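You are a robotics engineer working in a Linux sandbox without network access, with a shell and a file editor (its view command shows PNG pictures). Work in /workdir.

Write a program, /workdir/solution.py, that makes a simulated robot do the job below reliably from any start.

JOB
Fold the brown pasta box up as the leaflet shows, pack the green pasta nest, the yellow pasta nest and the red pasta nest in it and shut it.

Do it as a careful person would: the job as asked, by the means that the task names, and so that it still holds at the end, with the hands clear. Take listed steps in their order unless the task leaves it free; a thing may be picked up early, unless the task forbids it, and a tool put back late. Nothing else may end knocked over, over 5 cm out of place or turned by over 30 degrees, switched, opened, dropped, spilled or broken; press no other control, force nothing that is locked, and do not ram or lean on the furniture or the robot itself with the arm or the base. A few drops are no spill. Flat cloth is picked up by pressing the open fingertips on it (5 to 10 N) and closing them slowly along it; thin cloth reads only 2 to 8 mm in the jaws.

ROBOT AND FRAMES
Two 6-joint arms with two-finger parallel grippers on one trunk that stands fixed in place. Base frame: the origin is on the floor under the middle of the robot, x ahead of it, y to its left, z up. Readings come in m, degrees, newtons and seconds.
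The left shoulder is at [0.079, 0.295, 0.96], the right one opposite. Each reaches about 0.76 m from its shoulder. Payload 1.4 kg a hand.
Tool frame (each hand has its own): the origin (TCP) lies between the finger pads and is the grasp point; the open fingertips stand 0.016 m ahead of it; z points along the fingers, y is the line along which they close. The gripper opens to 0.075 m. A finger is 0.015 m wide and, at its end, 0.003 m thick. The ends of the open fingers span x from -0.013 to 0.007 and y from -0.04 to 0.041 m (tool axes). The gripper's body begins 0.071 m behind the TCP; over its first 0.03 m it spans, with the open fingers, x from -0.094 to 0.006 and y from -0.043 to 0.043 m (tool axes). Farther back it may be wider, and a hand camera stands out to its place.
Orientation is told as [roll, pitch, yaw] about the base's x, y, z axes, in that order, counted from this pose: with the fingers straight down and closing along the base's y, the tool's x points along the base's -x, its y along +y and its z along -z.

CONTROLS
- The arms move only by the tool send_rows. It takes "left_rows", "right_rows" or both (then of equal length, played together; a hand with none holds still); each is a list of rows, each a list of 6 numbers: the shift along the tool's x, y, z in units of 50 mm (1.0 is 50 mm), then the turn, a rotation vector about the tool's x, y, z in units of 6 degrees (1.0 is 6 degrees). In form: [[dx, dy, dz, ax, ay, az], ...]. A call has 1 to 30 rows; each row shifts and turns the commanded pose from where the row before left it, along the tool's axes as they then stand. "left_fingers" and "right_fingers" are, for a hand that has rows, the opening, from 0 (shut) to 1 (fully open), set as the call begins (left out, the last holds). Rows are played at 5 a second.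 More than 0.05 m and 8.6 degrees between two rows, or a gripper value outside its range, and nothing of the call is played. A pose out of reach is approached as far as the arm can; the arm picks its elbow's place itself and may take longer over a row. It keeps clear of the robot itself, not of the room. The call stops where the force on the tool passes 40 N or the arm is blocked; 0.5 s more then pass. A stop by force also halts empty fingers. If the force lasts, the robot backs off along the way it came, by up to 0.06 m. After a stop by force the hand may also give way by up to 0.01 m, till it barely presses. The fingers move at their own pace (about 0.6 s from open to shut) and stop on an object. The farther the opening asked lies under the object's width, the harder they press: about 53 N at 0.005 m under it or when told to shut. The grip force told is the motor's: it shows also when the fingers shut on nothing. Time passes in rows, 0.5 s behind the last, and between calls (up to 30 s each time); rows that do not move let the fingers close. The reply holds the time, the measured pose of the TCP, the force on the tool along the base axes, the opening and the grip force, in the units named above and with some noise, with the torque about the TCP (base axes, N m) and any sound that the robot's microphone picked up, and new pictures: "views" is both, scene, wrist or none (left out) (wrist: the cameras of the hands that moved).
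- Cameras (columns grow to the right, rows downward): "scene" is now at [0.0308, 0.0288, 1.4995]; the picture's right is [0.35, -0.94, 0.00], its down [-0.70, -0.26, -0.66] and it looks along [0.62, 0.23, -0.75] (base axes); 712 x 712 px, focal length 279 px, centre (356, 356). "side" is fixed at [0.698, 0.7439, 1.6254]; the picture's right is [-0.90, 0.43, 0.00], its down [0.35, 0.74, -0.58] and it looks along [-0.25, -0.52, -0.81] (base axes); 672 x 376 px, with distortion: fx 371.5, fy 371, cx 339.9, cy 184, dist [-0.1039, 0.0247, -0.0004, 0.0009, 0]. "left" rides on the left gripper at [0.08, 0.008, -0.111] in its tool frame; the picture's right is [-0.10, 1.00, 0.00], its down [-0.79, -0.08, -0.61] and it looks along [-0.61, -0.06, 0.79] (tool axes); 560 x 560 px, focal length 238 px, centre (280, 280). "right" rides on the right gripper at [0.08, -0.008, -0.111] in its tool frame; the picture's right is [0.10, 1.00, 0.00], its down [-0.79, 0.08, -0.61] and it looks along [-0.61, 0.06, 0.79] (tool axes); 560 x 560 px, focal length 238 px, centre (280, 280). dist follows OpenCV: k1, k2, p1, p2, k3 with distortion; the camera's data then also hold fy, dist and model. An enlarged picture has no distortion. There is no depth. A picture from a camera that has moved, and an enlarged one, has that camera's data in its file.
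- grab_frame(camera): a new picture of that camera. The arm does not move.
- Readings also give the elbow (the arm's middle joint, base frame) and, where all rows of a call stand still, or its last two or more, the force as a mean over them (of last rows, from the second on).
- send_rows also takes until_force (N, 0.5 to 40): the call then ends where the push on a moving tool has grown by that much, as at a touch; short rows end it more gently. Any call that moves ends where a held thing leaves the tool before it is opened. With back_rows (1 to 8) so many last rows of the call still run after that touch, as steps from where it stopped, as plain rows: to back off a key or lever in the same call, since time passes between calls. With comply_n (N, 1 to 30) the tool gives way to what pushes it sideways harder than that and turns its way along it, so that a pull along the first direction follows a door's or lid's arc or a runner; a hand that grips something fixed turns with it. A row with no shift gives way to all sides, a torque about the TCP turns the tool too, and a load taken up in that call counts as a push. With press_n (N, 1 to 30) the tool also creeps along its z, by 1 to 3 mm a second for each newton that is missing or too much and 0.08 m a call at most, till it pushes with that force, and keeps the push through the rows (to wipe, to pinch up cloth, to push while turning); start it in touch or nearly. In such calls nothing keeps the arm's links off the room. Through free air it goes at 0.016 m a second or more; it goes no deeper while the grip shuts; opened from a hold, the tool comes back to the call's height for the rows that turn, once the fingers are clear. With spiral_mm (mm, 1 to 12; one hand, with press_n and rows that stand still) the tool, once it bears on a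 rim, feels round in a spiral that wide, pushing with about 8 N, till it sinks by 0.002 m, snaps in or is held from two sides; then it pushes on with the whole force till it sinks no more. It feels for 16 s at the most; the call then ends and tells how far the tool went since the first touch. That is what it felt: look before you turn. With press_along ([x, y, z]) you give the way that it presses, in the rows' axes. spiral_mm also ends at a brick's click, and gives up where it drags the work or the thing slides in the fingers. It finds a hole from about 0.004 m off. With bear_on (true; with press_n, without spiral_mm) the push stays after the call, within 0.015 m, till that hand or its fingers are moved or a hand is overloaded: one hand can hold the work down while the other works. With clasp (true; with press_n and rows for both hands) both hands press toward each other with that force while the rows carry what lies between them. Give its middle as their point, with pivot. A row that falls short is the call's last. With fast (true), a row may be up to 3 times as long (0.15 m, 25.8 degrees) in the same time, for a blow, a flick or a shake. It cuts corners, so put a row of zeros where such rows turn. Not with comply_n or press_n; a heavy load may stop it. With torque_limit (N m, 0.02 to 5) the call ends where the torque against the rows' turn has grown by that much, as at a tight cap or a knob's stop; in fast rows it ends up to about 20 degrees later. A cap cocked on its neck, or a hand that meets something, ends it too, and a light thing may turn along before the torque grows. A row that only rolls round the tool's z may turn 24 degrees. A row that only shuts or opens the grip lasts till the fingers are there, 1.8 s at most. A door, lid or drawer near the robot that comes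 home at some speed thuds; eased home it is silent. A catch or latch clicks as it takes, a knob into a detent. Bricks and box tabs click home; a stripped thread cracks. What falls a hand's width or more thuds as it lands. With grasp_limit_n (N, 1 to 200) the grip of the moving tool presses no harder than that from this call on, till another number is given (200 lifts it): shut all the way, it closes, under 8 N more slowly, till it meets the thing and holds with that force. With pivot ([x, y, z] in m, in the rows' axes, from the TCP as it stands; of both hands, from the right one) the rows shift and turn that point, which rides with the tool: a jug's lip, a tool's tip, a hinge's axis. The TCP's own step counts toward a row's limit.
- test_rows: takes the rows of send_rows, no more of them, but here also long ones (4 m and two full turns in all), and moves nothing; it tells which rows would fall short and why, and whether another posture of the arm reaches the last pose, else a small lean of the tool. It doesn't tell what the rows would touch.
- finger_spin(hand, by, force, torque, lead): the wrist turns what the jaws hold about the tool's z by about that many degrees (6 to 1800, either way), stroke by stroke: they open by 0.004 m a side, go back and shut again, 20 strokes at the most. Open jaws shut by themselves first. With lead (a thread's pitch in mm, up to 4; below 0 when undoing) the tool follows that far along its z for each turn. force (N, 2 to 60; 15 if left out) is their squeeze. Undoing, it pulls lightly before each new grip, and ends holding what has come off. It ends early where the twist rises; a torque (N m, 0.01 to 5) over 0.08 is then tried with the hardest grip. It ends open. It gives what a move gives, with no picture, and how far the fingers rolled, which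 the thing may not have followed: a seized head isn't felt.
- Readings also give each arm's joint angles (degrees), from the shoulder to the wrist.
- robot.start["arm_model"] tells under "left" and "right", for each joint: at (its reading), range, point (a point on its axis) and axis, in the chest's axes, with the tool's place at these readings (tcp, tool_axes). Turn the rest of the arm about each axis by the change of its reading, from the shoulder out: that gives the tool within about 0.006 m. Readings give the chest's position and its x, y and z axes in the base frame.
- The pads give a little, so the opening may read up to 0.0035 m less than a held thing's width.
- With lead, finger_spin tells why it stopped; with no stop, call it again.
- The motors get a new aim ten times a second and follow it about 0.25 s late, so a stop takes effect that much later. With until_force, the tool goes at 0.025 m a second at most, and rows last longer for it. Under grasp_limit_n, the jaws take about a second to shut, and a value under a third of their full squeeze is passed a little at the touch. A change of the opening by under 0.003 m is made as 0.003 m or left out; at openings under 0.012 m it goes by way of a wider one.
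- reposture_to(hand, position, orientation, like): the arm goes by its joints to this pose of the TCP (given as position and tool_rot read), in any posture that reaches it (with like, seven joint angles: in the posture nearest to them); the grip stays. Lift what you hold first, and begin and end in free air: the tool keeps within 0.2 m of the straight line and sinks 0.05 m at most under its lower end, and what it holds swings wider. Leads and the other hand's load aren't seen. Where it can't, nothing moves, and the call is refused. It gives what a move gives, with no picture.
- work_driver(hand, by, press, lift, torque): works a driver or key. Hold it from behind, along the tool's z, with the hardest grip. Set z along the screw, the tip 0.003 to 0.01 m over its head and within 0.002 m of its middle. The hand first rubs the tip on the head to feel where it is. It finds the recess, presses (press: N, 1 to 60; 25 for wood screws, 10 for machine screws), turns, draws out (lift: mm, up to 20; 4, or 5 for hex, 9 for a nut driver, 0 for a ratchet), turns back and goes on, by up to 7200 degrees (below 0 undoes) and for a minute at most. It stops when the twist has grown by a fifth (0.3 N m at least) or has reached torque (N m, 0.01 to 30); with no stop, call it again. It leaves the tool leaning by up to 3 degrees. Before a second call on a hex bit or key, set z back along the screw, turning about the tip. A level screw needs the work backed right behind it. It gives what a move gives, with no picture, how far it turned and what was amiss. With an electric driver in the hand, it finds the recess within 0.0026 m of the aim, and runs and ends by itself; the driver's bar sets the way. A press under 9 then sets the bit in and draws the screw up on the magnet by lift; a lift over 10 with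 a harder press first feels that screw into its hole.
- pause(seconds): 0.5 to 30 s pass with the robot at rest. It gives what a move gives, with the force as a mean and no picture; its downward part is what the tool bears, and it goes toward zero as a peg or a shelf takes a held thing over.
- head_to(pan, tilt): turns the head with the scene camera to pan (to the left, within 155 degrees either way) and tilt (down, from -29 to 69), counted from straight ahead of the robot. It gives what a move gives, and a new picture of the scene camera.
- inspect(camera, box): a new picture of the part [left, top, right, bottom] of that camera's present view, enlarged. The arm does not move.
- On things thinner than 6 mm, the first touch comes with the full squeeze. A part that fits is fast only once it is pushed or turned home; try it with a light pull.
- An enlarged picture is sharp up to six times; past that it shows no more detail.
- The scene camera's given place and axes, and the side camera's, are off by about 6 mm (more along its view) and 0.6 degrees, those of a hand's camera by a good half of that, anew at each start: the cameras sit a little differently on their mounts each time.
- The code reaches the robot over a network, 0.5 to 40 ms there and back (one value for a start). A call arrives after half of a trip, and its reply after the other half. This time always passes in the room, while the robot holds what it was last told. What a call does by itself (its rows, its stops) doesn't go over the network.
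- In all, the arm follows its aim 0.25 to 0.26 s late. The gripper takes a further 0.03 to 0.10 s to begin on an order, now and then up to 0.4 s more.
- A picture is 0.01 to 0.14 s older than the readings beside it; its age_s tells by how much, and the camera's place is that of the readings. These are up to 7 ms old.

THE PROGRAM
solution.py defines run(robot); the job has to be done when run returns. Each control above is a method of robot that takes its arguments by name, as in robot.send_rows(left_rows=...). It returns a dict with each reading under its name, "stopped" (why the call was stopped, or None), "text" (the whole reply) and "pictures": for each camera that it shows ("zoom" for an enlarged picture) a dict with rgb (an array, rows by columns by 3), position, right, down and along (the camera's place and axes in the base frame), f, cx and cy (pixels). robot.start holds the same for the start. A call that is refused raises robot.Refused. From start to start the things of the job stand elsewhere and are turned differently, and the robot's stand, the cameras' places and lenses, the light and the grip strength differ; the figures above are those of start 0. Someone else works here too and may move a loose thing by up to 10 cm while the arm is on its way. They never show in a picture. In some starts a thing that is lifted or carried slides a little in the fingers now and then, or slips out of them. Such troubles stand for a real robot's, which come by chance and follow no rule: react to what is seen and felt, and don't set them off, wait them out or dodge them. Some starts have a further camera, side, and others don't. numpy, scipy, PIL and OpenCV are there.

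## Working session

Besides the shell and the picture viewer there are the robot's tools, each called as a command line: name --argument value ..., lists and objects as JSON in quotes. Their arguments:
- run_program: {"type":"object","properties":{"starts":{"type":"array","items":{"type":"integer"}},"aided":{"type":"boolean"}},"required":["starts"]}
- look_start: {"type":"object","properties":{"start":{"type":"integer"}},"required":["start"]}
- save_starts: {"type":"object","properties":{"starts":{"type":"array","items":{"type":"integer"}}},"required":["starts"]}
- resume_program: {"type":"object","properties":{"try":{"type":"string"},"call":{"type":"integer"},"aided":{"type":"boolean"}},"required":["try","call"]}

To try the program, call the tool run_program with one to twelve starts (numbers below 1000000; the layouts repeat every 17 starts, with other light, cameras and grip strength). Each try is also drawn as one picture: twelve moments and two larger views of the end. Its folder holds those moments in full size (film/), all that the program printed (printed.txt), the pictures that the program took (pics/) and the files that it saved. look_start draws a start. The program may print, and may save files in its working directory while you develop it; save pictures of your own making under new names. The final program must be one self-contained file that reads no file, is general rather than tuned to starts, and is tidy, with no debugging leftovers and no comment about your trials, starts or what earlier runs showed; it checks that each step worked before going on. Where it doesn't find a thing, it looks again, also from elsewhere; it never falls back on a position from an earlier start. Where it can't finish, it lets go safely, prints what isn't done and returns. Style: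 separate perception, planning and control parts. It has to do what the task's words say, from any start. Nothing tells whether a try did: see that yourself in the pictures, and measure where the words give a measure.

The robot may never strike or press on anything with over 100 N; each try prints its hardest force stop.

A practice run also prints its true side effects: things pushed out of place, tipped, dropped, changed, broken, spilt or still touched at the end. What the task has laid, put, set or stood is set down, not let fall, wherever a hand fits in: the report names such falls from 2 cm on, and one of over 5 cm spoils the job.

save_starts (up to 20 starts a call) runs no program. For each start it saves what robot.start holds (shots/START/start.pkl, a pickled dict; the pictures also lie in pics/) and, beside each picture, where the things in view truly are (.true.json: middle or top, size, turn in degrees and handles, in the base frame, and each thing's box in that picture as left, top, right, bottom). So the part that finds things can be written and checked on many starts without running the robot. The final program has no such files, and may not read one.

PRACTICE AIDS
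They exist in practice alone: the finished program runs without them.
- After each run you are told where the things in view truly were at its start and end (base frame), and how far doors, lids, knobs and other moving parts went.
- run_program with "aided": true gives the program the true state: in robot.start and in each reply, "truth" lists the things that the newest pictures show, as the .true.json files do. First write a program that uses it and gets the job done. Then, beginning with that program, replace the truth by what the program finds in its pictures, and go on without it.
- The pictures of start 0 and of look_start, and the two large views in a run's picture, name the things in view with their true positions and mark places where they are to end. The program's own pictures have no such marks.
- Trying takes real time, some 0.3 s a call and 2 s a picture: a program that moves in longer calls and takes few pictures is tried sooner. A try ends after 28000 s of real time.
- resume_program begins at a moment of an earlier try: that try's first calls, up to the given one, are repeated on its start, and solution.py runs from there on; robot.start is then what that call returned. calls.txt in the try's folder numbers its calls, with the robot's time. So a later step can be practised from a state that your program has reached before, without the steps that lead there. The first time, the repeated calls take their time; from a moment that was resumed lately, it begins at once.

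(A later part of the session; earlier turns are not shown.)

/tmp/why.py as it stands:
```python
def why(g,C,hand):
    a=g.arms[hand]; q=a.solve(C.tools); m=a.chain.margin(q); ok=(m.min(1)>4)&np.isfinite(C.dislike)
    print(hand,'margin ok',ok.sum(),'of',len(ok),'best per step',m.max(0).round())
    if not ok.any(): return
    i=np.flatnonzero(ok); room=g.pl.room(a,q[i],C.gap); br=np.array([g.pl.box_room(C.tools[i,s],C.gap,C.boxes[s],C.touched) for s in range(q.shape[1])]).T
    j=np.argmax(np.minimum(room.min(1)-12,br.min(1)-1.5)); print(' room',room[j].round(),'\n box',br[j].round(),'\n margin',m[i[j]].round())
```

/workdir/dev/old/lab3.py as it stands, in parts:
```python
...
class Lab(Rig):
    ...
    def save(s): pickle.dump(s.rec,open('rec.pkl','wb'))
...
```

```bash
cd /workdir && cat runs/056_start3/log.txt | cut -c1-200 | head -60; ls runs/056_start3 runs/056_start3/pics; cat dev/x1.py
```

```text
[-8.6, 8.2, 4.4] [9.5, 1.7, 26.7] [53.9, 69.9, 0.0, 43.1, 57.1, 65.8, -54.6]
DONE t=100 cpu=1
runs/056_start3:
calls.txt
film
film.png
log.txt
looks.pkl
pics
printed.txt
solution.py

runs/056_start3/pics:
064_right.json
064_right.png
065_zoom.json
065_zoom.png
066_zoom.json
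066_zoom.png
067_zoom.json
067_zoom.png
def extra(j):
    h=j.hands; p=h.robot; r=p.pause(seconds=1); log(r['right_contact_force'],r['left_contact_force'],r['right_joint angles'])
    p.grab_frame(camera='right'); p.inspect(camera='right',box=[200,170,360,330])
    pt=place(j.box.frame,(-140,0,10)); j.eyes.zoom(pt[None],40)
    S=pickle.load(open('/workdir/shots/3/start.pkl','rb'))['pictures']['side']; c=place(inverse(camera_pose(S)),pt); u,v=S['f']*c[:2]/c[2]+[S['cx'],S['cy']]
    p.inspect(camera='side',box=[int(u-40),int(v-30),int(u+40),int(v+30)])
```

```bash
cd /workdir && python -c "
from PIL import Image
ims=[Image.open('runs/056_start3/pics/'+n).convert('RGB') for n in ['064_right.png','065_zoom.png','066_zoom.png','067_zoom.png']]
W=Image.new('RGB',(1200,1200))
for i,im in enumerate(ims):
    im.thumbnail((600,600)); W.paste(im,((i%2)*600,(i//2)*600))
W.save('/tmp/g.png')"; grep -n '== 1 ' -A32 runs/055_start3/log.txt | cut -c1-150
```

```text
3:== 1 the left side t=66
4-  PLAN hold:l0.2 z(-15,-25,-96) nudge:r0.4 z(-22,41,-89) push:r0.2 z(27,21,-94) set:r0.2 z(25,41,-88)
5-    check 0.51/0.51
6-     . 43 l 18,44,1 F-1,2,-23 || @478,172,0
7-     nudge
8-     . 45 r -153,-4,4 F-0,1,-12 || 
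9-     . 46 r -140,-6,2 F8,0,-5 || 
10-     . 47 r -142,-6,2 F18,-0,-7 | l 19,44,-4 F-14,3,-20 || 
11-     . 48 r -61,2,39 F0,-1,-1 | l 19,44,-3 F-15,3,-20 || 
12-     . 49 r -144,-4,25 F-1,-0,2 | l 18,43,1 F-0,2,-24 || 
13-     . 51 r -151,-4,3 F-0,1,-13 || 
14-     . 52 r -141,-6,2 F8,1,-5 || 
15-     . 53 r -143,-7,3 F18,-0,-7 | l 19,43,-3 F-14,3,-20 || 
16-     . 54 r -60,1,38 F-0,-1,-0 | l 19,43,-4 F-15,4,-19 || 
17-     . 55 r -144,-2,25 F-1,-1,2 | l 18,43,1 F-0,2,-24 || 
18-     . 57 r -151,-4,3 F-0,1,-13 || 
19-     . 58 r -141,-5,2 F9,2,-5 || @478,171,0
20-     . 59 r -143,-6,2 F19,1,-8 | l 19,43,-4 F-14,4,-19 || 
21-     . 60 r -60,3,37 F0,-0,0 | l 19,43,-3 F-14,4,-19 || 
22-     . 61 r -143,-1,24 F-1,-1,2 | l 17,43,1 F-1,2,-23 || 
23-     . 63 r -151,-3,3 F-0,1,-13 || 
24-     . 64 r -141,-5,2 F8,1,-5 || 
25-     . 65 r -143,-6,1 F18,-0,-7 | l 18,43,-4 F-14,4,-19 || 
26-     . 66 r -61,2,36 F-1,-3,2 | l 18,43,-3 F-14,4,-20 || 
27-     . 67 r -142,-2,24 F-1,-0,2 | l 18,43,0 F-1,3,-23 || @477,171,0
28-     . 69 r -149,-5,4 F-0,1,-14 || 
29-     . 70 r -139,-7,2 F9,2,-6 || 
30-     . 71 r -143,-7,2 F19,1,-8 | l 18,43,-4 F-13,4,-19 || @478,171,0
31-     . 72 r -58,2,38 F-0,-1,0 | l 18,42,-3 F-14,4,-19 || @477,171,0
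32-     . 73 r -142,-1,25 F-0,0,2 | l 17,43,1 F-0,2,-23 || 
33-  MISHAP the fingers slip off the edge
34-  withdraw
35-     . 74 l 23,47,52 F-0,2,4 || 
```

View /tmp/g.png

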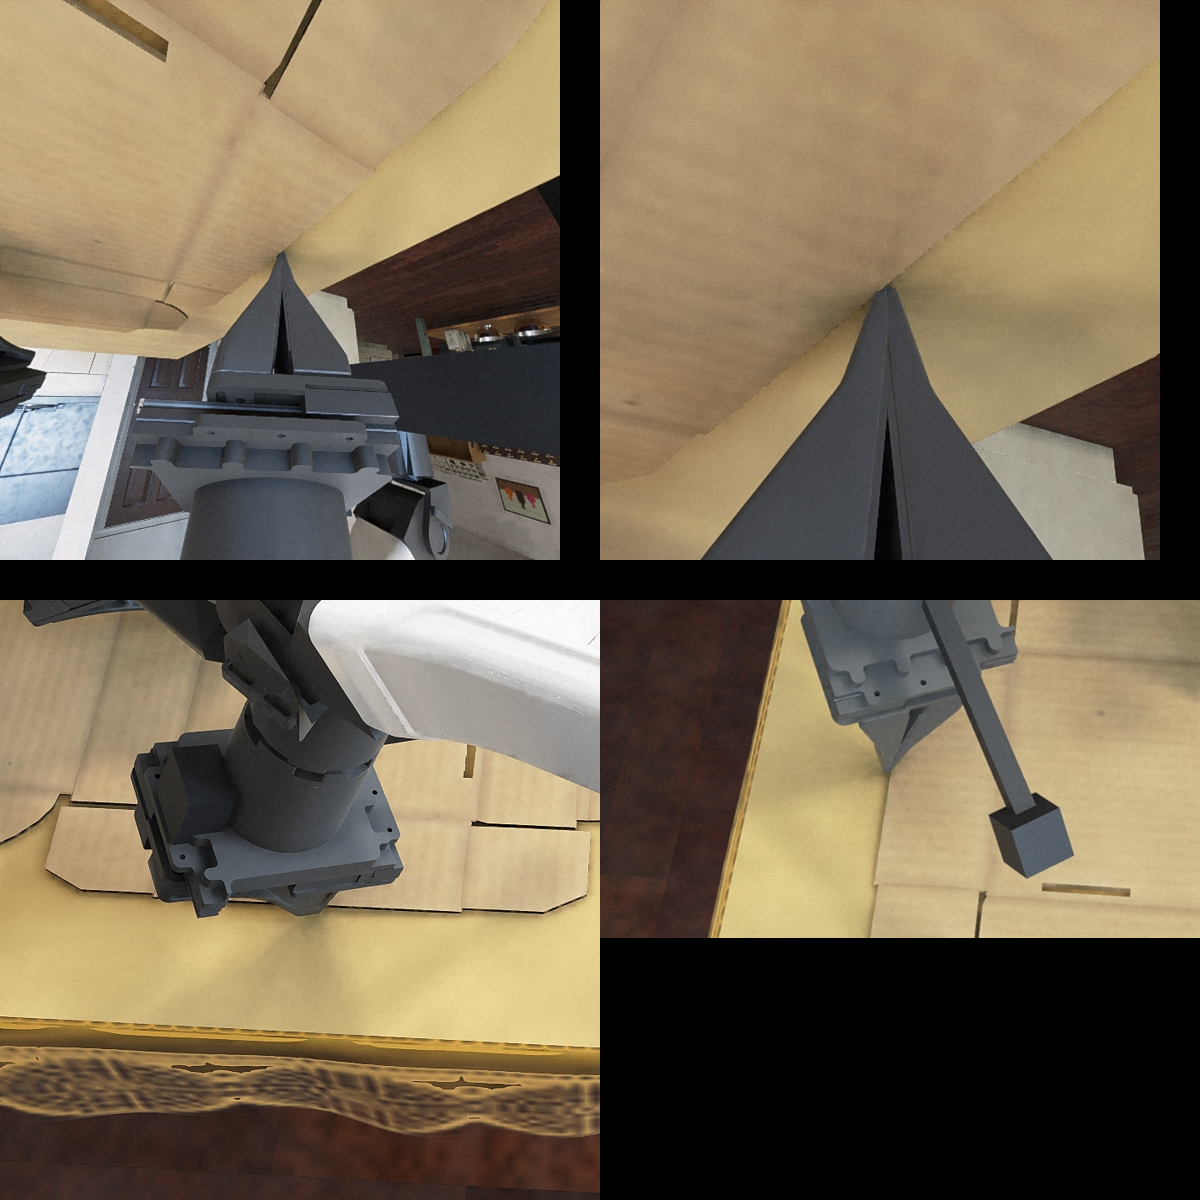

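```bash
cd /workdir && for s in 9 0 14; do echo "--- $s"; grep -n '== 1 ' -A13 runs/055_start$s/log.txt | cut -c1-130 | grep -v check; grep -n '== 2 ' -A11 runs/055_start$s/log.txt | cut -c1-130| grep -v check; done
```

```text
--- 9
3:== 1 the left side t=61
4-  PLAN hold:l0.3 z(-47,-13,-87) nudge:r0.0 z(-24,-0,-97) push:r0.0 z(28,-0,-96) set:r0.0 z(14,-0,-99)
6-     . 42 l 19,2,4 F-0,2,-26 || @402,66,45
7-     nudge
8-     . 44 r -148,3,-1 F-0,-1,-9 || 
9-     . 45 r -142,2,-1 F9,-1,-5 || L=1
10-     . 46 r -146,2,2 F19,-1,-9 | l 20,2,2 F-12,2,-24 || L=2
11-     . 47 r -137,2,27 F19,-1,-7 | l 20,2,1 F-13,2,-24 || L=34
12-     . 48 r -144,0,22 F-0,0,1 | l 19,2,4 F-0,2,-26 || L=13
13-     push
14-     . 50 r -144,2,2 F0,-0,0 | l 19,2,4 F-0,2,-26 || 
15-     . 51 r -100,-2,43 F6,1,-4 | l 19,3,2 F-5,2,-25 || L=82
16-     . 52 r -144,1,12 F2,2,-4 | l 20,3,4 F-0,2,-26 || L=40 @402,65,45
23:== 2 the right side t=135
24-  PLAN hold:r0.2 z(28,8,-96) nudge:l0.0 z(24,-0,-97) push:l0.1 z(-27,-21,-94) set:l0.1 z(-14,-21,-97)
26-     . 64 r -24,42,-3 F-3,2,-19 || 
27-     nudge
28-     . 66 l 147,1,0 F1,-0,-11 || 
29-     . 67 l 142,1,0 F-10,0,-5 || 
30-     . 68 l 141,-0,1 F-19,1,-8 | r -23,42,2 F12,1,-24 || 
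31-     . 69 l 137,0,18 F-22,0,2 | r -23,43,1 F13,2,-25 || R=23
32-     . 70 l 143,1,23 F0,-0,1 | r -24,42,-3 F-3,2,-18 || R=6
33-     push
34-     . 72 l 145,2,1 F-0,-1,0 | r -24,42,-3 F-4,2,-18 || 
--- 0
3:== 1 the left side t=66
4-  PLAN hold:l0.2 z(-28,-7,-96) nudge:r0.3 z(-12,-0,-99) push:r0.0 z(28,-0,-96) set:r0.0 z(14,-0,-99)
6-     . 43 l 20,48,3 F1,1,-25 || @429,173,45
7-     nudge
8-     . 45 r -152,-3,-4 F-0,1,-6 || 
9-     . 46 r -140,-4,-4 F9,1,-5 || 
10-     . 47 r -144,-4,-4 F19,1,-7 | l 19,48,-0 F-11,1,-20 || 
11-     . 48 r -58,-4,28 F0,-1,2 | l 20,48,-0 F-11,1,-20 || @428,172,45
12-     . 49 r -143,-2,17 F-0,-0,2 | l 20,47,3 F1,1,-24 || 
13-     . 51 r -151,-5,-4 F-0,1,-7 || 
14-     . 52 r -140,-5,-5 F9,1,-5 || 
15-     . 53 r -144,-6,-4 F19,2,-8 | l 20,48,0 F-11,1,-20 || 
16-     . 54 r -133,-7,25 F19,3,-8 | l 20,48,-0 F-12,1,-20 || L=38
28:== 2 the right side t=141
29-  PLAN hold:r0.3 z(28,7,-96) nudge:l0.0 z(24,-0,-97) push:l0.2 z(-14,-21,-97) set:l0.1 z(-14,-21,-97)
31-     . 70 r -27,-2,-6 F-3,2,-19 || 
32-     nudge
33-     . 72 l 147,5,0 F-0,1,-8 || 
34-     . 73 l 143,2,0 F-11,0,-2 || 
35-     . 74 l 143,0,1 F-20,1,-6 | r -25,-2,-1 F12,2,-24 || 
36-     . 75 l 139,1,19 F-24,1,3 | r -25,-2,-1 F12,2,-24 || R=23
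37-     . 76 l 142,2,25 F0,0,-1 | r -26,-2,-6 F-3,2,-19 || R=6
38-     push
39-     . 78 l 145,4,1 F-1,-0,2 | r -26,-2,-6 F-3,2,-20 || 
--- 14
3:== 1 the left side t=57
4-  PLAN slide:l0.0 z(-8,-2,-100) 323,177 45
5-     slide
7-     . 42 l 8,35,3 F3,-2,-8 || @311,179,46
8-     . 43 l 7,34,16 F0,0,1 || 
9-  LOOK #45 t=82 q=0.49 @311,179,46 err -0.1,-0.3,-0.4 [] cpu 1: 
10-  PLAN hold:l0.1 z(-6,-6,-100) nudge:r0.2 z(-22,41,-89) push:r1.0 z(0,41,-91) set:r0.5 z(0,41,-91)
12-     . 48 l 17,47,2 F1,-0,-20 || 
13-     nudge
14-     . 50 r -153,1,3 F1,1,-12 || 
15-     . 51 r -142,-3,2 F9,2,-5 || 
16-     . 52 r -145,-5,3 F19,4,-8 | l 17,48,0 F-10,0,-17 || 
29:== 2 the right side t=129
30-  PLAN hold:r0.2 z(28,7,-96) nudge:l0.0 z(24,0,-97) push:l0.0 z(-28,0,-96) set:l0.0 z(-14,-0,-99)
32-     . 69 r -24,-43,-0 F1,-1,-23 || 
33-     nudge
34-     . 71 l 143,1,-2 F2,0,-10 || @312,179,46
35-     . 72 l 142,-0,-1 F-9,-0,-4 || 
36-     . 73 l 140,-0,-2 F-19,1,-6 | r -24,-45,2 F15,-0,-24 || 
37-     . 74 l 136,-2,18 F-22,0,5 | r -24,-45,3 F16,-0,-26 || R=25
38-     . 75 l 144,-1,24 F1,0,-1 | r -24,-43,1 F1,-1,-23 || R=7
39-     push
40-     . 77 l 144,3,-0 F-0,-1,2 | r -24,-43,0 F1,-1,-23 || 
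```

```bash
cd /workdir && grep -n '== 7 ' -A75 runs/055_start0/log.txt | cut -c1-130 | grep -v check
```

```text
122:== 7 the front wall t=389
123-  PLAN hold:l0.2 z(-28,-7,-96) set:r0.0 z(14,0,-99)
125-     . 171 l 19,48,3 F1,1,-24 || 
126-     set
127-     . 173 r -116,1,30 F0,-0,-1 | l 19,48,3 F1,1,-24 || 
128-     . 174 r -88,0,35 F5,-1,-4 | l 19,48,3 F-1,1,-24 || L=92
129-     . 176 r -111,-1,31 F-0,-0,2 | l 19,48,3 F1,1,-23 || L=78
130-     . 177 l 20,47,11 F1,0,5 || 
131-  LOOK #179 t=418 q=0.34 @430,172,45 err 0.3,0.4,-0.1 [] cpu 1: L=78 R=72 lf=86 rf=86 lb=92 rb=90
132-  PLAN hold:r0.2 z(28,7,-96) set:l0.0 z(-14,0,-99)
134-     . 182 r -26,-45,-6 F-2,2,-20 || 
135-     set
136-     . 184 l 116,3,26 F-0,-0,3 | r -26,-45,-6 F-2,2,-20 || 
137-     . 185 l 92,3,29 F-5,0,4 | r -27,-45,-7 F0,2,-20 || R=92
138-     . 187 l 110,1,31 F-1,0,1 | r -26,-44,-6 F-2,2,-20 || R=79
139-     . 188 r -20,-45,12 F-1,0,2 || 
140-  LOOK #191 t=451 q=0.35 @430,172,45 err 0.4,0.3,-0.1 [] cpu 1: L=78 R=79 lf=86 rf=86 lb=92 rb=90
141-  PLAN hold:l0.0 z(-6,-6,-100) nudge:r0.5 z(41,-22,-89) push:r0.5 z(59,33,-74)
143-     . 194 l -3,35,1 F1,2,-21 || 
144-     nudge
145-     . 196 r -11,-186,-7 F3,-0,-10 || 
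146-     . 197 r -9,-180,-7 F5,9,-9 || 
147-     . 198 r -5,-176,-6 F3,14,-9 | l -2,34,3 F1,-8,-26 || 
148-     . 199 r -4,-101,72 F-1,-1,2 | l -3,34,2 F1,-3,-24 || 
149-     . 200 r -1,-134,75 F-1,-1,2 | l -3,34,1 F1,2,-22 || 
150-     . 202 r -11,-187,-7 F2,0,-9 || 
151-     . 203 r -7,-176,-7 F4,9,-8 || 
152-     . 204 r -3,-176,-6 F2,14,-8 | l -2,34,3 F1,-8,-26 || 
153-     . 205 r -3,-101,71 F-1,-1,2 | l -3,35,2 F1,-3,-24 || 
154-     . 206 r 1,-134,79 F0,-1,-1 | l -3,34,1 F2,2,-22 || 
155-     . 208 r -10,-186,-7 F2,0,-8 || 
156-     . 209 r -7,-177,-6 F5,9,-8 || 
157-     . 210 r -3,-176,-6 F2,14,-7 | l -2,34,3 F1,-8,-26 || 
158-     . 211 r -3,-100,72 F-1,-1,2 | l -3,35,2 F1,-3,-24 || 
159-     . 212 r -0,-133,76 F-1,-0,1 | l -4,34,-1 F2,2,-21 || 
160-     . 214 r -10,-186,-7 F3,0,-9 || 
161-     . 215 r -8,-176,-7 F4,9,-7 || 
162-     . 216 r -1,-176,-6 F2,14,-7 | l -3,34,3 F1,-8,-26 || 
163-     . 217 r -3,-100,70 F-2,-1,3 | l -2,32,2 F1,-3,-24 || @429,171,45
164-     . 218 r 1,-133,75 F-1,-1,2 | l -4,34,-1 F2,2,-20 || 
165-     . 220 r -9,-186,-7 F1,0,-8 || 
166-     . 221 r -6,-177,-7 F4,9,-7 || 
167-     . 222 r -1,-176,-6 F1,14,-6 | l -2,33,3 F1,-9,-26 || 
168-     . 223 r -1,-99,71 F-2,-1,3 | l -2,33,1 F2,-3,-23 || @429,170,45
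169-     . 224 r 0,-132,73 F-2,-1,3 | l -3,34,-0 F2,2,-20 || 
170-  MISHAP the fingers slip off the edge
171-  withdraw
172-     . 225 l -3,38,50 F2,1,7 || 
173-     . 226 r -12,-122,121 F-3,-1,4 || 
174-  LOOK #228 t=541 q=0.34 @430,171,46 err 1.2,0.2,0.3 [] cpu 1: L=78 R=79 lf=86 rf=86 lb=92 rb=90
175-  PLAN hold:l0.0 z(-6,-6,-100) nudge:r0.5 z(41,-22,-89) push:r0.5 z(59,33,-74)
177-     . 231 l -2,36,-1 F2,1,-21 || 
178-     nudge
179-     . 233 r -7,-183,-7 F1,-0,-7 || 
180-     . 234 r -5,-179,-7 F5,10,-7 || 
181-     . 235 r 0,-176,-6 F1,14,-6 | l -1,36,2 F1,-9,-25 || 
182-     . 236 r -2,-99,71 F-2,-1,3 | l -1,35,1 F1,-3,-23 || 
183-     . 237 r 1,-131,75 F-1,-1,2 | l -2,36,-0 F1,2,-21 || 
184-     . 239 r -7,-185,-7 F1,0,-7 || 
185-     . 240 r -4,-177,-7 F5,9,-7 || 
186-     . 241 r -1,-176,-6 F0,14,-6 | l -2,35,2 F1,-9,-24 || 
187-     . 242 r -1,-97,71 F-2,-1,4 | l -2,36,1 F1,-3,-23 || 
188-     . 243 r 2,-130,75 F-2,-1,3 | l -3,36,-1 F2,2,-20 || 
189-     . 245 r -8,-183,-7 F1,-0,-7 || 
190-     . 246 r -5,-178,-7 F5,10,-7 || 
191-     . 247 r 1,-175,-7 F1,14,-6 | l -2,35,3 F1,-8,-25 || 
192-     . 248 r -1,-98,70 F-3,-1,4 | l -2,35,0 F2,-3,-23 || 
193-     . 249 r 3,-130,76 F-2,-1,3 | l -3,36,-1 F2,2,-20 || 
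194-     . 251 r -7,-184,-7 F2,-0,-7 || 
195-     . 252 r -9,-177,-7 F5,10,-7 || @429,170,46
196-     . 253 r -3,-175,-7 F2,15,-6 | l -1,36,2 F1,-8,-25 || 
197-     . 254 r -2,-97,69 F-2,-2,4 | l -3,36,1 F1,-3,-23 || F=1
```

```bash
cd /workdir && grep -n '== 7 ' -A200 runs/055_start9/log.txt | cut -c1-125 | grep -v check | awk '/nudge:/{f=1} f' | head -60; echo; sed -n 15,22p runs/055_start14/log.txt | cut -c1-120;  grep '== 7 ' -A200 runs/055_start14/log.txt | cut -c1-125 | grep -v check | awk '/nudge:/{f=1} f' | head -24
```

```text
163-  PLAN hold:l0.3 z(-13,-47,-87) nudge:r0.1 z(21,-24,-95) push:r0.2 z(41,37,-83)
165-     . 212 l -1,51,-2 F2,4,-17 || 
166-     nudge
167-     . 214 r -5,-185,-5 F1,-0,-7 || @407,63,45
168-     . 215 r -3,-180,-4 F0,10,-5 || 
169-     . 216 r -2,-179,-4 F0,15,-7 | l -1,51,-1 F2,-6,-20 || 
170-     . 217 r -1,-105,71 F0,-0,4 | l 0,50,-1 F2,1,-17 || F=1
171-     . 218 r -0,-134,78 F0,-0,2 | l 0,51,-2 F2,4,-18 || 
172-     . 220 r -8,-186,-4 F1,0,-7 || 
173-     . 221 r -5,-179,-4 F1,9,-5 || 
174-     . 222 r -5,-180,-4 F1,15,-8 | l -0,50,1 F2,-6,-22 || 
175-     . 223 r -4,-104,73 F-1,1,3 | l 0,50,-1 F2,1,-16 || F=1 T=19 I=-1 @407,62,45
176-     . 224 r -2,-130,80 F-0,-0,1 | l -1,53,-2 F2,6,-15 || @408,62,45
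177-     . 226 r -11,-186,-4 F0,1,-6 || @408,62,46
178-     . 227 r -8,-183,-4 F1,11,-4 || 
179-     . 228 r -8,-184,-4 F1,16,-7 | l -0,51,-0 F2,-6,-19 || 
180-     . 229 r -6,-109,72 F1,2,4 | l 1,50,-1 F2,1,-18 || F=46 T=44 I=8
181-     . 230 r -4,-133,80 F1,-0,1 | l 0,52,-2 F3,6,-16 || F=18 T=23 I=1
182-     . 232 r -8,-189,-4 F-1,2,-5 || F=10 T=21
183-     . 233 r -8,-185,-3 F1,11,-4 || T=38 I=6
184-     . 234 r -8,-184,-0 F1,16,-8 | l -0,50,-0 F2,-6,-20 || T=40 I=7
185-     . 235 r -4,-107,74 F-0,2,3 | l 0,50,-1 F3,1,-17 || F=42 T=52 I=6 @408,61,46
186-     . 236 r -5,-130,79 F-0,-0,1 | l -1,52,-3 F3,6,-13 || F=14 T=32 I=1
187-     . 238 r -8,-187,-4 F-0,1,-5 || F=7 T=30
188-     . 239 r -7,-182,-1 F1,10,-5 || T=45 I=4
189-     . 240 r -7,-179,2 F1,15,-10 | l -0,51,-1 F3,-4,-17 || T=48 I=5
190-     . 241 r -5,-107,73 F0,2,3 | l 0,50,-1 F3,3,-15 || F=41 T=56
191-     . 242 r -2,-131,82 F1,-1,-1 | l 0,52,-2 F3,6,-16 || F=14 T=34 I=1
192-  MISHAP the fingers slip off the edge
193-  withdraw
194-     . 243 l 4,65,42 F4,6,15 || 
195-     . 244 r -12,-126,131 F-0,1,4 || 
196-  LOOK #246 t=591 q=0.35 @407,61,45 err -0.4,0.6,-0.3 [T=3] cpu 1: L=78 R=79 lf=89 rf=87 lb=93 rb=97 F=14 T=34 I=1
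197-  PLAN hold:l0.3 z(-13,-47,-87) push:r0.2 z(41,37,-83)
199-     . 249 l 1,30,-2 F-2,8,-9 || 
200-     push
201-     . 251 r -7,-161,40 F1,0,-0 | l 1,30,-2 F-2,8,-9 || 
202-   STOP 252 stopped in row 18 (left hand): the force on the tool passed its limit at 43 N (the reading
203-     . 252 r -6,-68,86 F0,0,0 | l 0,27,1 F0,0,0 || @410,60,46
204-  MISHAP stopped in row 18 (left hand): the force on the tool passed its limit at 43 N (the readings are from after the s
205-  withdraw
206-     . 253 l 3,52,41 F-1,0,11 || @409,60,46
207-     . 254 r -18,-81,130 F-1,-1,3 || 
208-  LOOK #257 t=620 q=0.36 @408,60,45 err 0.1,0.6,-0.3 [] cpu 1: L=78 R=79 lf=89 rf=87 lb=93 rb=97 F=14 T=34
209-  PLAN hold:l0.3 z(-13,-47,-87) push:r0.2 z(41,37,-83)
211-   STOP 260 stopped in row 9 (left hand): the force on the tool passed its limit at 48 N (the readings
212-     . 260 l -1,42,1 F0,0,0 || @411,59,46
213-  MISHAP stopped in row 9 (left hand): the force on the tool passed its limit at 48 N (the readings are from after the st
214-  withdraw
215-     . 261 l -1,65,41 F-1,0,12 || @411,60,46
216-  LOOK #263 t=636 q=0.35 @410,60,46 err -0.5,0.8,-0.3 [] cpu 1: L=78 R=79 lf=89 rf=87 lb=93 rb=97 F=14 T=34
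217-  PLAN hold:l0.3 z(34,-35,-87) push:r0.2 z(41,37,-83)
219-   STOP 266 stopped in row 7 (left hand): the force on the tool passed its limit at 43 N (the readings
220-     . 266 l -3,43,1 F0,0,0 || @412,59,46
221-  MISHAP stopped in row 7 (left hand): the force on the tool passed its limit at 43 N (the readings are from after the st
222-  withdraw
223-     . 267 l -13,61,42 F-0,4,17 || 
224-  LOOK #269 t=649 q=0.35 @411,59,46 err -0.2,1.2,-0.3 [] cpu 1: L=78 R=79 lf=89 rf=87 lb=93 rb=97 F=14 T=34
225-TROUBLE it does not stay folded
226-  withdraw

     . 51 r -142,-3,2 F9,2,-5 || 
     . 52 r -145,-5,3 F19,4,-8 | l 17,48,0 F-10,0,-17 || 
     . 53 r -138,-5,26 F19,4,-4 | l 17,48,0 F-11,0,-17 || L=30
     . 54 r -144,-1,27 F-0,1,-1 | l 18,47,2 F1,-0,-23 || L=11
     push
     . 56 r -144,-20,6 F-0,-1,0 | l 18,47,2 F1,-0,-23 || 
     . 57 r -98,-23,45 F4,-0,-1 | l 17,47,1 F-3,0,-20 || L=87
     . 58 r -143,-20,16 F1,1,-2 | l 17,46,2 F1,0,-22 || L=42
  PLAN hold:l0.0 z(-7,-5,-100) nudge:r0.5 z(41,-22,-89) push:r0.7 z(59,22,-78)
     . 204 l -4,56,1 F2,0,-18 || 
     nudge
     . 206 r -7,-185,-2 F3,-2,-11 || 
     . 207 r -6,-184,-1 F3,10,-6 || 
     . 208 r -3,-179,-0 F3,14,-8 | l -5,58,2 F1,-10,-21 || 
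     . 209 r -4,-100,76 F-1,-0,2 | l -4,56,2 F1,-5,-20 || T=19 I=-1
     . 210 r 0,-134,83 F-1,-0,1 | l -5,56,1 F2,-0,-19 || 
     . 212 r -5,-188,-2 F2,-1,-11 || 
     . 213 r -4,-188,-1 F2,11,-5 || 
     . 214 r -3,-182,-1 F0,15,-7 | l -5,58,2 F2,-10,-21 || 
     . 215 r -6,-107,74 F-3,2,3 | l -3,56,2 F2,-4,-20 || F=46 T=46 I=8 @359,220,59
     . 216 r 0,-136,84 F0,-0,-1 | l -4,57,0 F3,-0,-18 || F=18 T=24 I=1
     . 218 r -7,-186,-2 F2,-1,-11 || F=14 T=20
     . 219 r -4,-187,-1 F6,9,-8 || F=9 T=27 I=1
     . 220 r -3,-186,-0 F4,15,-9 | l -4,58,2 F2,-11,-20 || F=7 T=31 I=3
     . 221 r -6,-106,71 F-2,1,4 | l -4,57,1 F2,-4,-19 || F=42 T=56 I=5
     . 222 r -0,-132,80 F-2,-0,2 | l -5,58,-1 F3,0,-14 || F=15 T=35 I=1
     . 224 r -5,-186,-2 F4,-1,-11 || F=10 T=28
     . 225 r -5,-187,-1 F5,10,-7 || T=31
     . 226 r -3,-184,-0 F3,15,-9 | l -4,57,2 F2,-10,-21 || F=5 T=39 I=2
     . 227 r -7,-108,74 F-0,1,1 | l -3,56,1 F2,-4,-21 || F=43 T=54 I=5
     . 228 r -2,-133,82 F-0,-1,-0 | l -4,57,1 F3,0,-19 || F=16 T=35 I=1
     . 230 r -5,-188,-2 F4,-1,-12 || F=12 T=26 I=-1
```

```bash
cd /workdir && ls dev/old; grep -n "def " dev/old/lab3.py | head -50; for r in 024 025 026; do ls -d runs/${r}_*; done
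```

```text
base.py
collect.py
collect2.py
e1.py
e10.py
e11.py
e12.py
e13.py
e14.py
e15.py
e16.py
e17.py
e18.py
e19.py
e2.py
e20.py
e21.py
e22.py
e3.py
e4.py
e5.py
e6.py
e7.py
e8.py
e9.py
kin.py
lab.py
lab3.py
ops.py
vis0.py
7:def V(*a): return np.array(a,float)
9:    def __init__(s,robot,known={}):
18:    def save(s): pickle.dump(s.rec,open('rec.pkl','wb'))
19:    def track(s,dry={},r=None):
26:    def sync(s,up=8):
30:    def go(s,paths,pace=STEADY,gaps=None,**kw):
37:    def pt(s,h,spot): return place(inverse(s.box.frame)@s.tool(h),spot)
38:    def F(s,h,spot): return s.box.frame[:3,:3].T@s.push(h,spot)
39:    def say(s,tag,*ks):
42:    def travel(s,h,q,gap):
49:    def reach(s,k,by): s.travel(k.hand,k.arm.solve(pose(by)@k.tools[0]),k.gap)
50:    def shift(s,h,by,pace=STEADY,gap=None):
52:    def park(s,*hs):
54:    def hold(s,k):
56:    def describe(s,tag,ks):
61:    def look(s,p=(0,0,30),half=70,cam='scene'):
67:    def state(s): log('STATE',s.reply['t'],{k:round(v) for k,v in s.box.angles.items() if abs(v)>0.5},s.box.frame[:2,3],round(np.degrees(np.arctan2(s.box.frame[1,0],s.box.frame[0,0]))))
68:def shapes(box,name,angs): return [box.folded({name:a}) for a in angs]
69:def both(g,hold,k,idx,pace=6,shift=(0,0,0),load=1,**kw):
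72:def touch(g,hold,k):
78:def nudge(g,hold,k,top):
87:def away(g,k,by,top=None):
89:def side(g,name,hands=HANDS):
107:def ear(g,name,top=152,hands=HANDS,first=True):
122:def stage(g,hold,*ks):
127:def slide(g,to,hands=HANDS,press=8):
138:def front(box,FTI): return [box.folded({'front wall':f,'wall top':t,'inner wall':i}) for f,t,i in FTI]
139:def jaws(g,h,gap,limit=200,rest=1): g.go({h:[g.aims[h]]},gaps={h:gap},rest=rest,grasp_limit_n=limit)
140:def roll(g,A,fz,cam=False):
148:    def __init__(s,hand,spot=(0,0,16)): s.hand,s.spot=hand,V(*spot)
149:def multi(box,names,rows): return [box.folded(dict(zip(names,r))) for r in rows]
151:def polar_way(box,rows):
155:def edge_way(box,rows,depth=9):
162:def back_ways(box):
168:def lid_hold(box,name,top,pts,force):
170:def wing_ways(box,name):
178:def flap_ways(box):
184:def back(g,lay=True):
196:def wing(g,name):
207:def flap(g,first):
217:def lug(g,to,yaw,name='front wall',hands=HANDS):
228:def tracing(boxes,path,leans,forces,sign,touched,alongs=(0,),extra={0:0},spins=(-90,-70,70,90)):
237:def on_lid(box,rows):
242:def flap_set(g,top=172):
251:def shut(g,u=120):
260:def hooking(box,rows,gap=0):
267:def hook(g):
274:def shut_ways(box):
285:def shut2(g):
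runs/024_start9
runs/025_start9
runs/026_start9
```

```bash
cd /workdir && sed -n '248,252p;259,260p' runs/055_start9/calls.txt | cut -c1-260; ls runs/055_start9/film runs/055_start9/ck | tr '\n' ' '; sed -n 72,86p dev/old/lab3.py; cat src/d_x_calib.py | sed -n 25,68p
```

```text
248 597.7 s inspect
249 600.4 s send_rows
250 605.0 s send_rows
251 605.9 s send_rows
252 609.9 s send_rows
259 626.7 s inspect
260 629.3 s send_rows
runs/055_start9/ck: 106.pkl 122.pkl 131.pkl 138.pkl 145.pkl 160.pkl 175.pkl 187.pkl 198.pkl 209.pkl 246.pkl 257.pkl 263.pkl 269.pkl 39.pkl 61.pkl 82.pkl 97.pkl  runs/055_start9/film: 00_0s.png 01_27s.png 02_52s.png 03_93s.png 04_127s.png 05_164s.png 06_211s.png 07_264s.png 08_333s.png 09_441s.png 10_547s.png 11_651s.png def touch(g,hold,k):
    out=unit(k.forces[0]*[-1,-1,0]); a=k.arm; h=k.hand; low=foremost(k.tools[:1,:3,:3],-Z)[0]
    g.reach(k,out*12+Z*12)
    q=a.solve(pose(out*11)@k.tools[0]); g.go({h:a.aim(q,-9*Z,k.spot)},SLOW); dz=place(g.tool(h),low)[2]-750; g.say(f'down dz={dz:.1f}',k)
    g.go({h:a.aim(a.solve(pose(Z*dz)@k.tools[0]),-4*Z-8*out,k.spot)},SLOW); g.say('edge',k)
    both(g,hold,k,[0],8,Z*dz); g.say('load',k); return dz
def nudge(g,hold,k,top):
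    out=unit(k.forces[0]*[-1,-1,0]); n=len(k.tools)
    for attempt in range(5):
        dz=touch(g,hold,k); p0=place(g.tool(k.hand),k.spot)
        both(g,hold,k,list(range(1,n)),6,Z*dz); g.say('lift',k); slip=(place(g.tool(k.hand),k.spot)-p0-k.points[-1]+k.points[0])@-out
        both(g,hold,k,[n-1],12,Z*dz+out*12,0); g.say(f'off slip={slip:.0f}',k)
        if slip<15 or DRY: break
    g.track(top); return dz
NL={-14:0,-7:0.3,0:0.8}
        back = inverse(self.relative)
        lever = np.block([[back[:3, :3], np.cross(np.eye(3), back[:3, 3]) @ back[:3, :3]], [np.zeros((3, 3)), back[:3, :3]]])
        wobble = lever * np.r_[[0.6] * 3, [0.0035] * 3] * (self.arm is not None)
        self.whitener = np.linalg.inv(np.linalg.cholesky(np.linalg.inv(information / 4 + 1e-6 * np.eye(6)) + wobble @ wobble.T))
        return box


def calibrate(arms, head, sightings, guess):
    """Sets the arms' errors so that all sightings agree. Gives the blank's frame and the error of the head's camera."""
    of_arm = np.r_[[0.04] * 6, [4.0] * 3, [2.5] * 3, [0.005] * 3]
    spread = np.r_[15, 15, 10, 0.035, 5, 5, 8, [0.009] * 3, of_arm, of_arm]
    groups = {arm: [sighting for sighting in sightings if sighting.arm is arm] for arm in arms.values()}
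    ordered = [head] + [sighting for group in groups.values() for sighting in group]
    relatives, whiteners = np.array([each.relative for each in ordered]), np.array([each.whitener for each in ordered])

    def apply(x):
        x = x * spread
        cameras = [head.view.frame @ twist(x[4:10])]
        for (arm, group), errors in zip(groups.items(), x[10:].reshape(2, -1)):
            arm.offsets, arm.shift, arm.mount = errors[:6], errors[6:9], errors[9:]
            cameras.extend(arm.eye(np.array([each.readings for each in group]), np.array([each.aims for each in group])))
        return pose(x[:3]) @ guess @ twist(x[3] * np.eye(6)[5]), x[4:10], np.array(cameras)

    def misfit(x):
        frame, _, cameras = apply(x)
        return np.r_[rotate(whiteners, untwist(inverse(frame) @ cameras @ relatives)).ravel(), x]

    x = np.zeros(len(spread))
    for loss in ('soft_l1', 'cauchy'):
        x = least_squares(misfit, x, loss=loss, f_scale=1.5, ftol=1e-4).x
    frame, head_error, cameras = apply(x)
    expected = {each: Box(each.view.frame @ inverse(camera) @ frame) for each, camera in zip(ordered, cameras)}
    return frame, head_error, expected


def survey(arms, head, sightings, box):
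    """Finds the blank in each picture and calibrates, then does both again from the better guesses."""
    for sighting in sightings:
        sighting.fit(search_place(sighting.view, box, 40, 9, 5, 2) + [box], (15, 15, 12, 4, 4, 4), [(16, 12, 9, 6, 4, 2.5, 1.5, 1.2)])
    for sighting, expected in calibrate(arms, head, sightings, box.frame)[2].items():
        guesses = [expected, Box(sighting.view.frame @ sighting.relative)]
        sighting.fit(guesses, (4, 4, 4, 1, 1, 1), [(5, 3.5, 2.5, 1.5, 1.2), (2.5, 1.5, 1.2)])
    frame, head_error, _ = calibrate(arms, head, sightings, box.frame)
    return Box(frame), head_error
```

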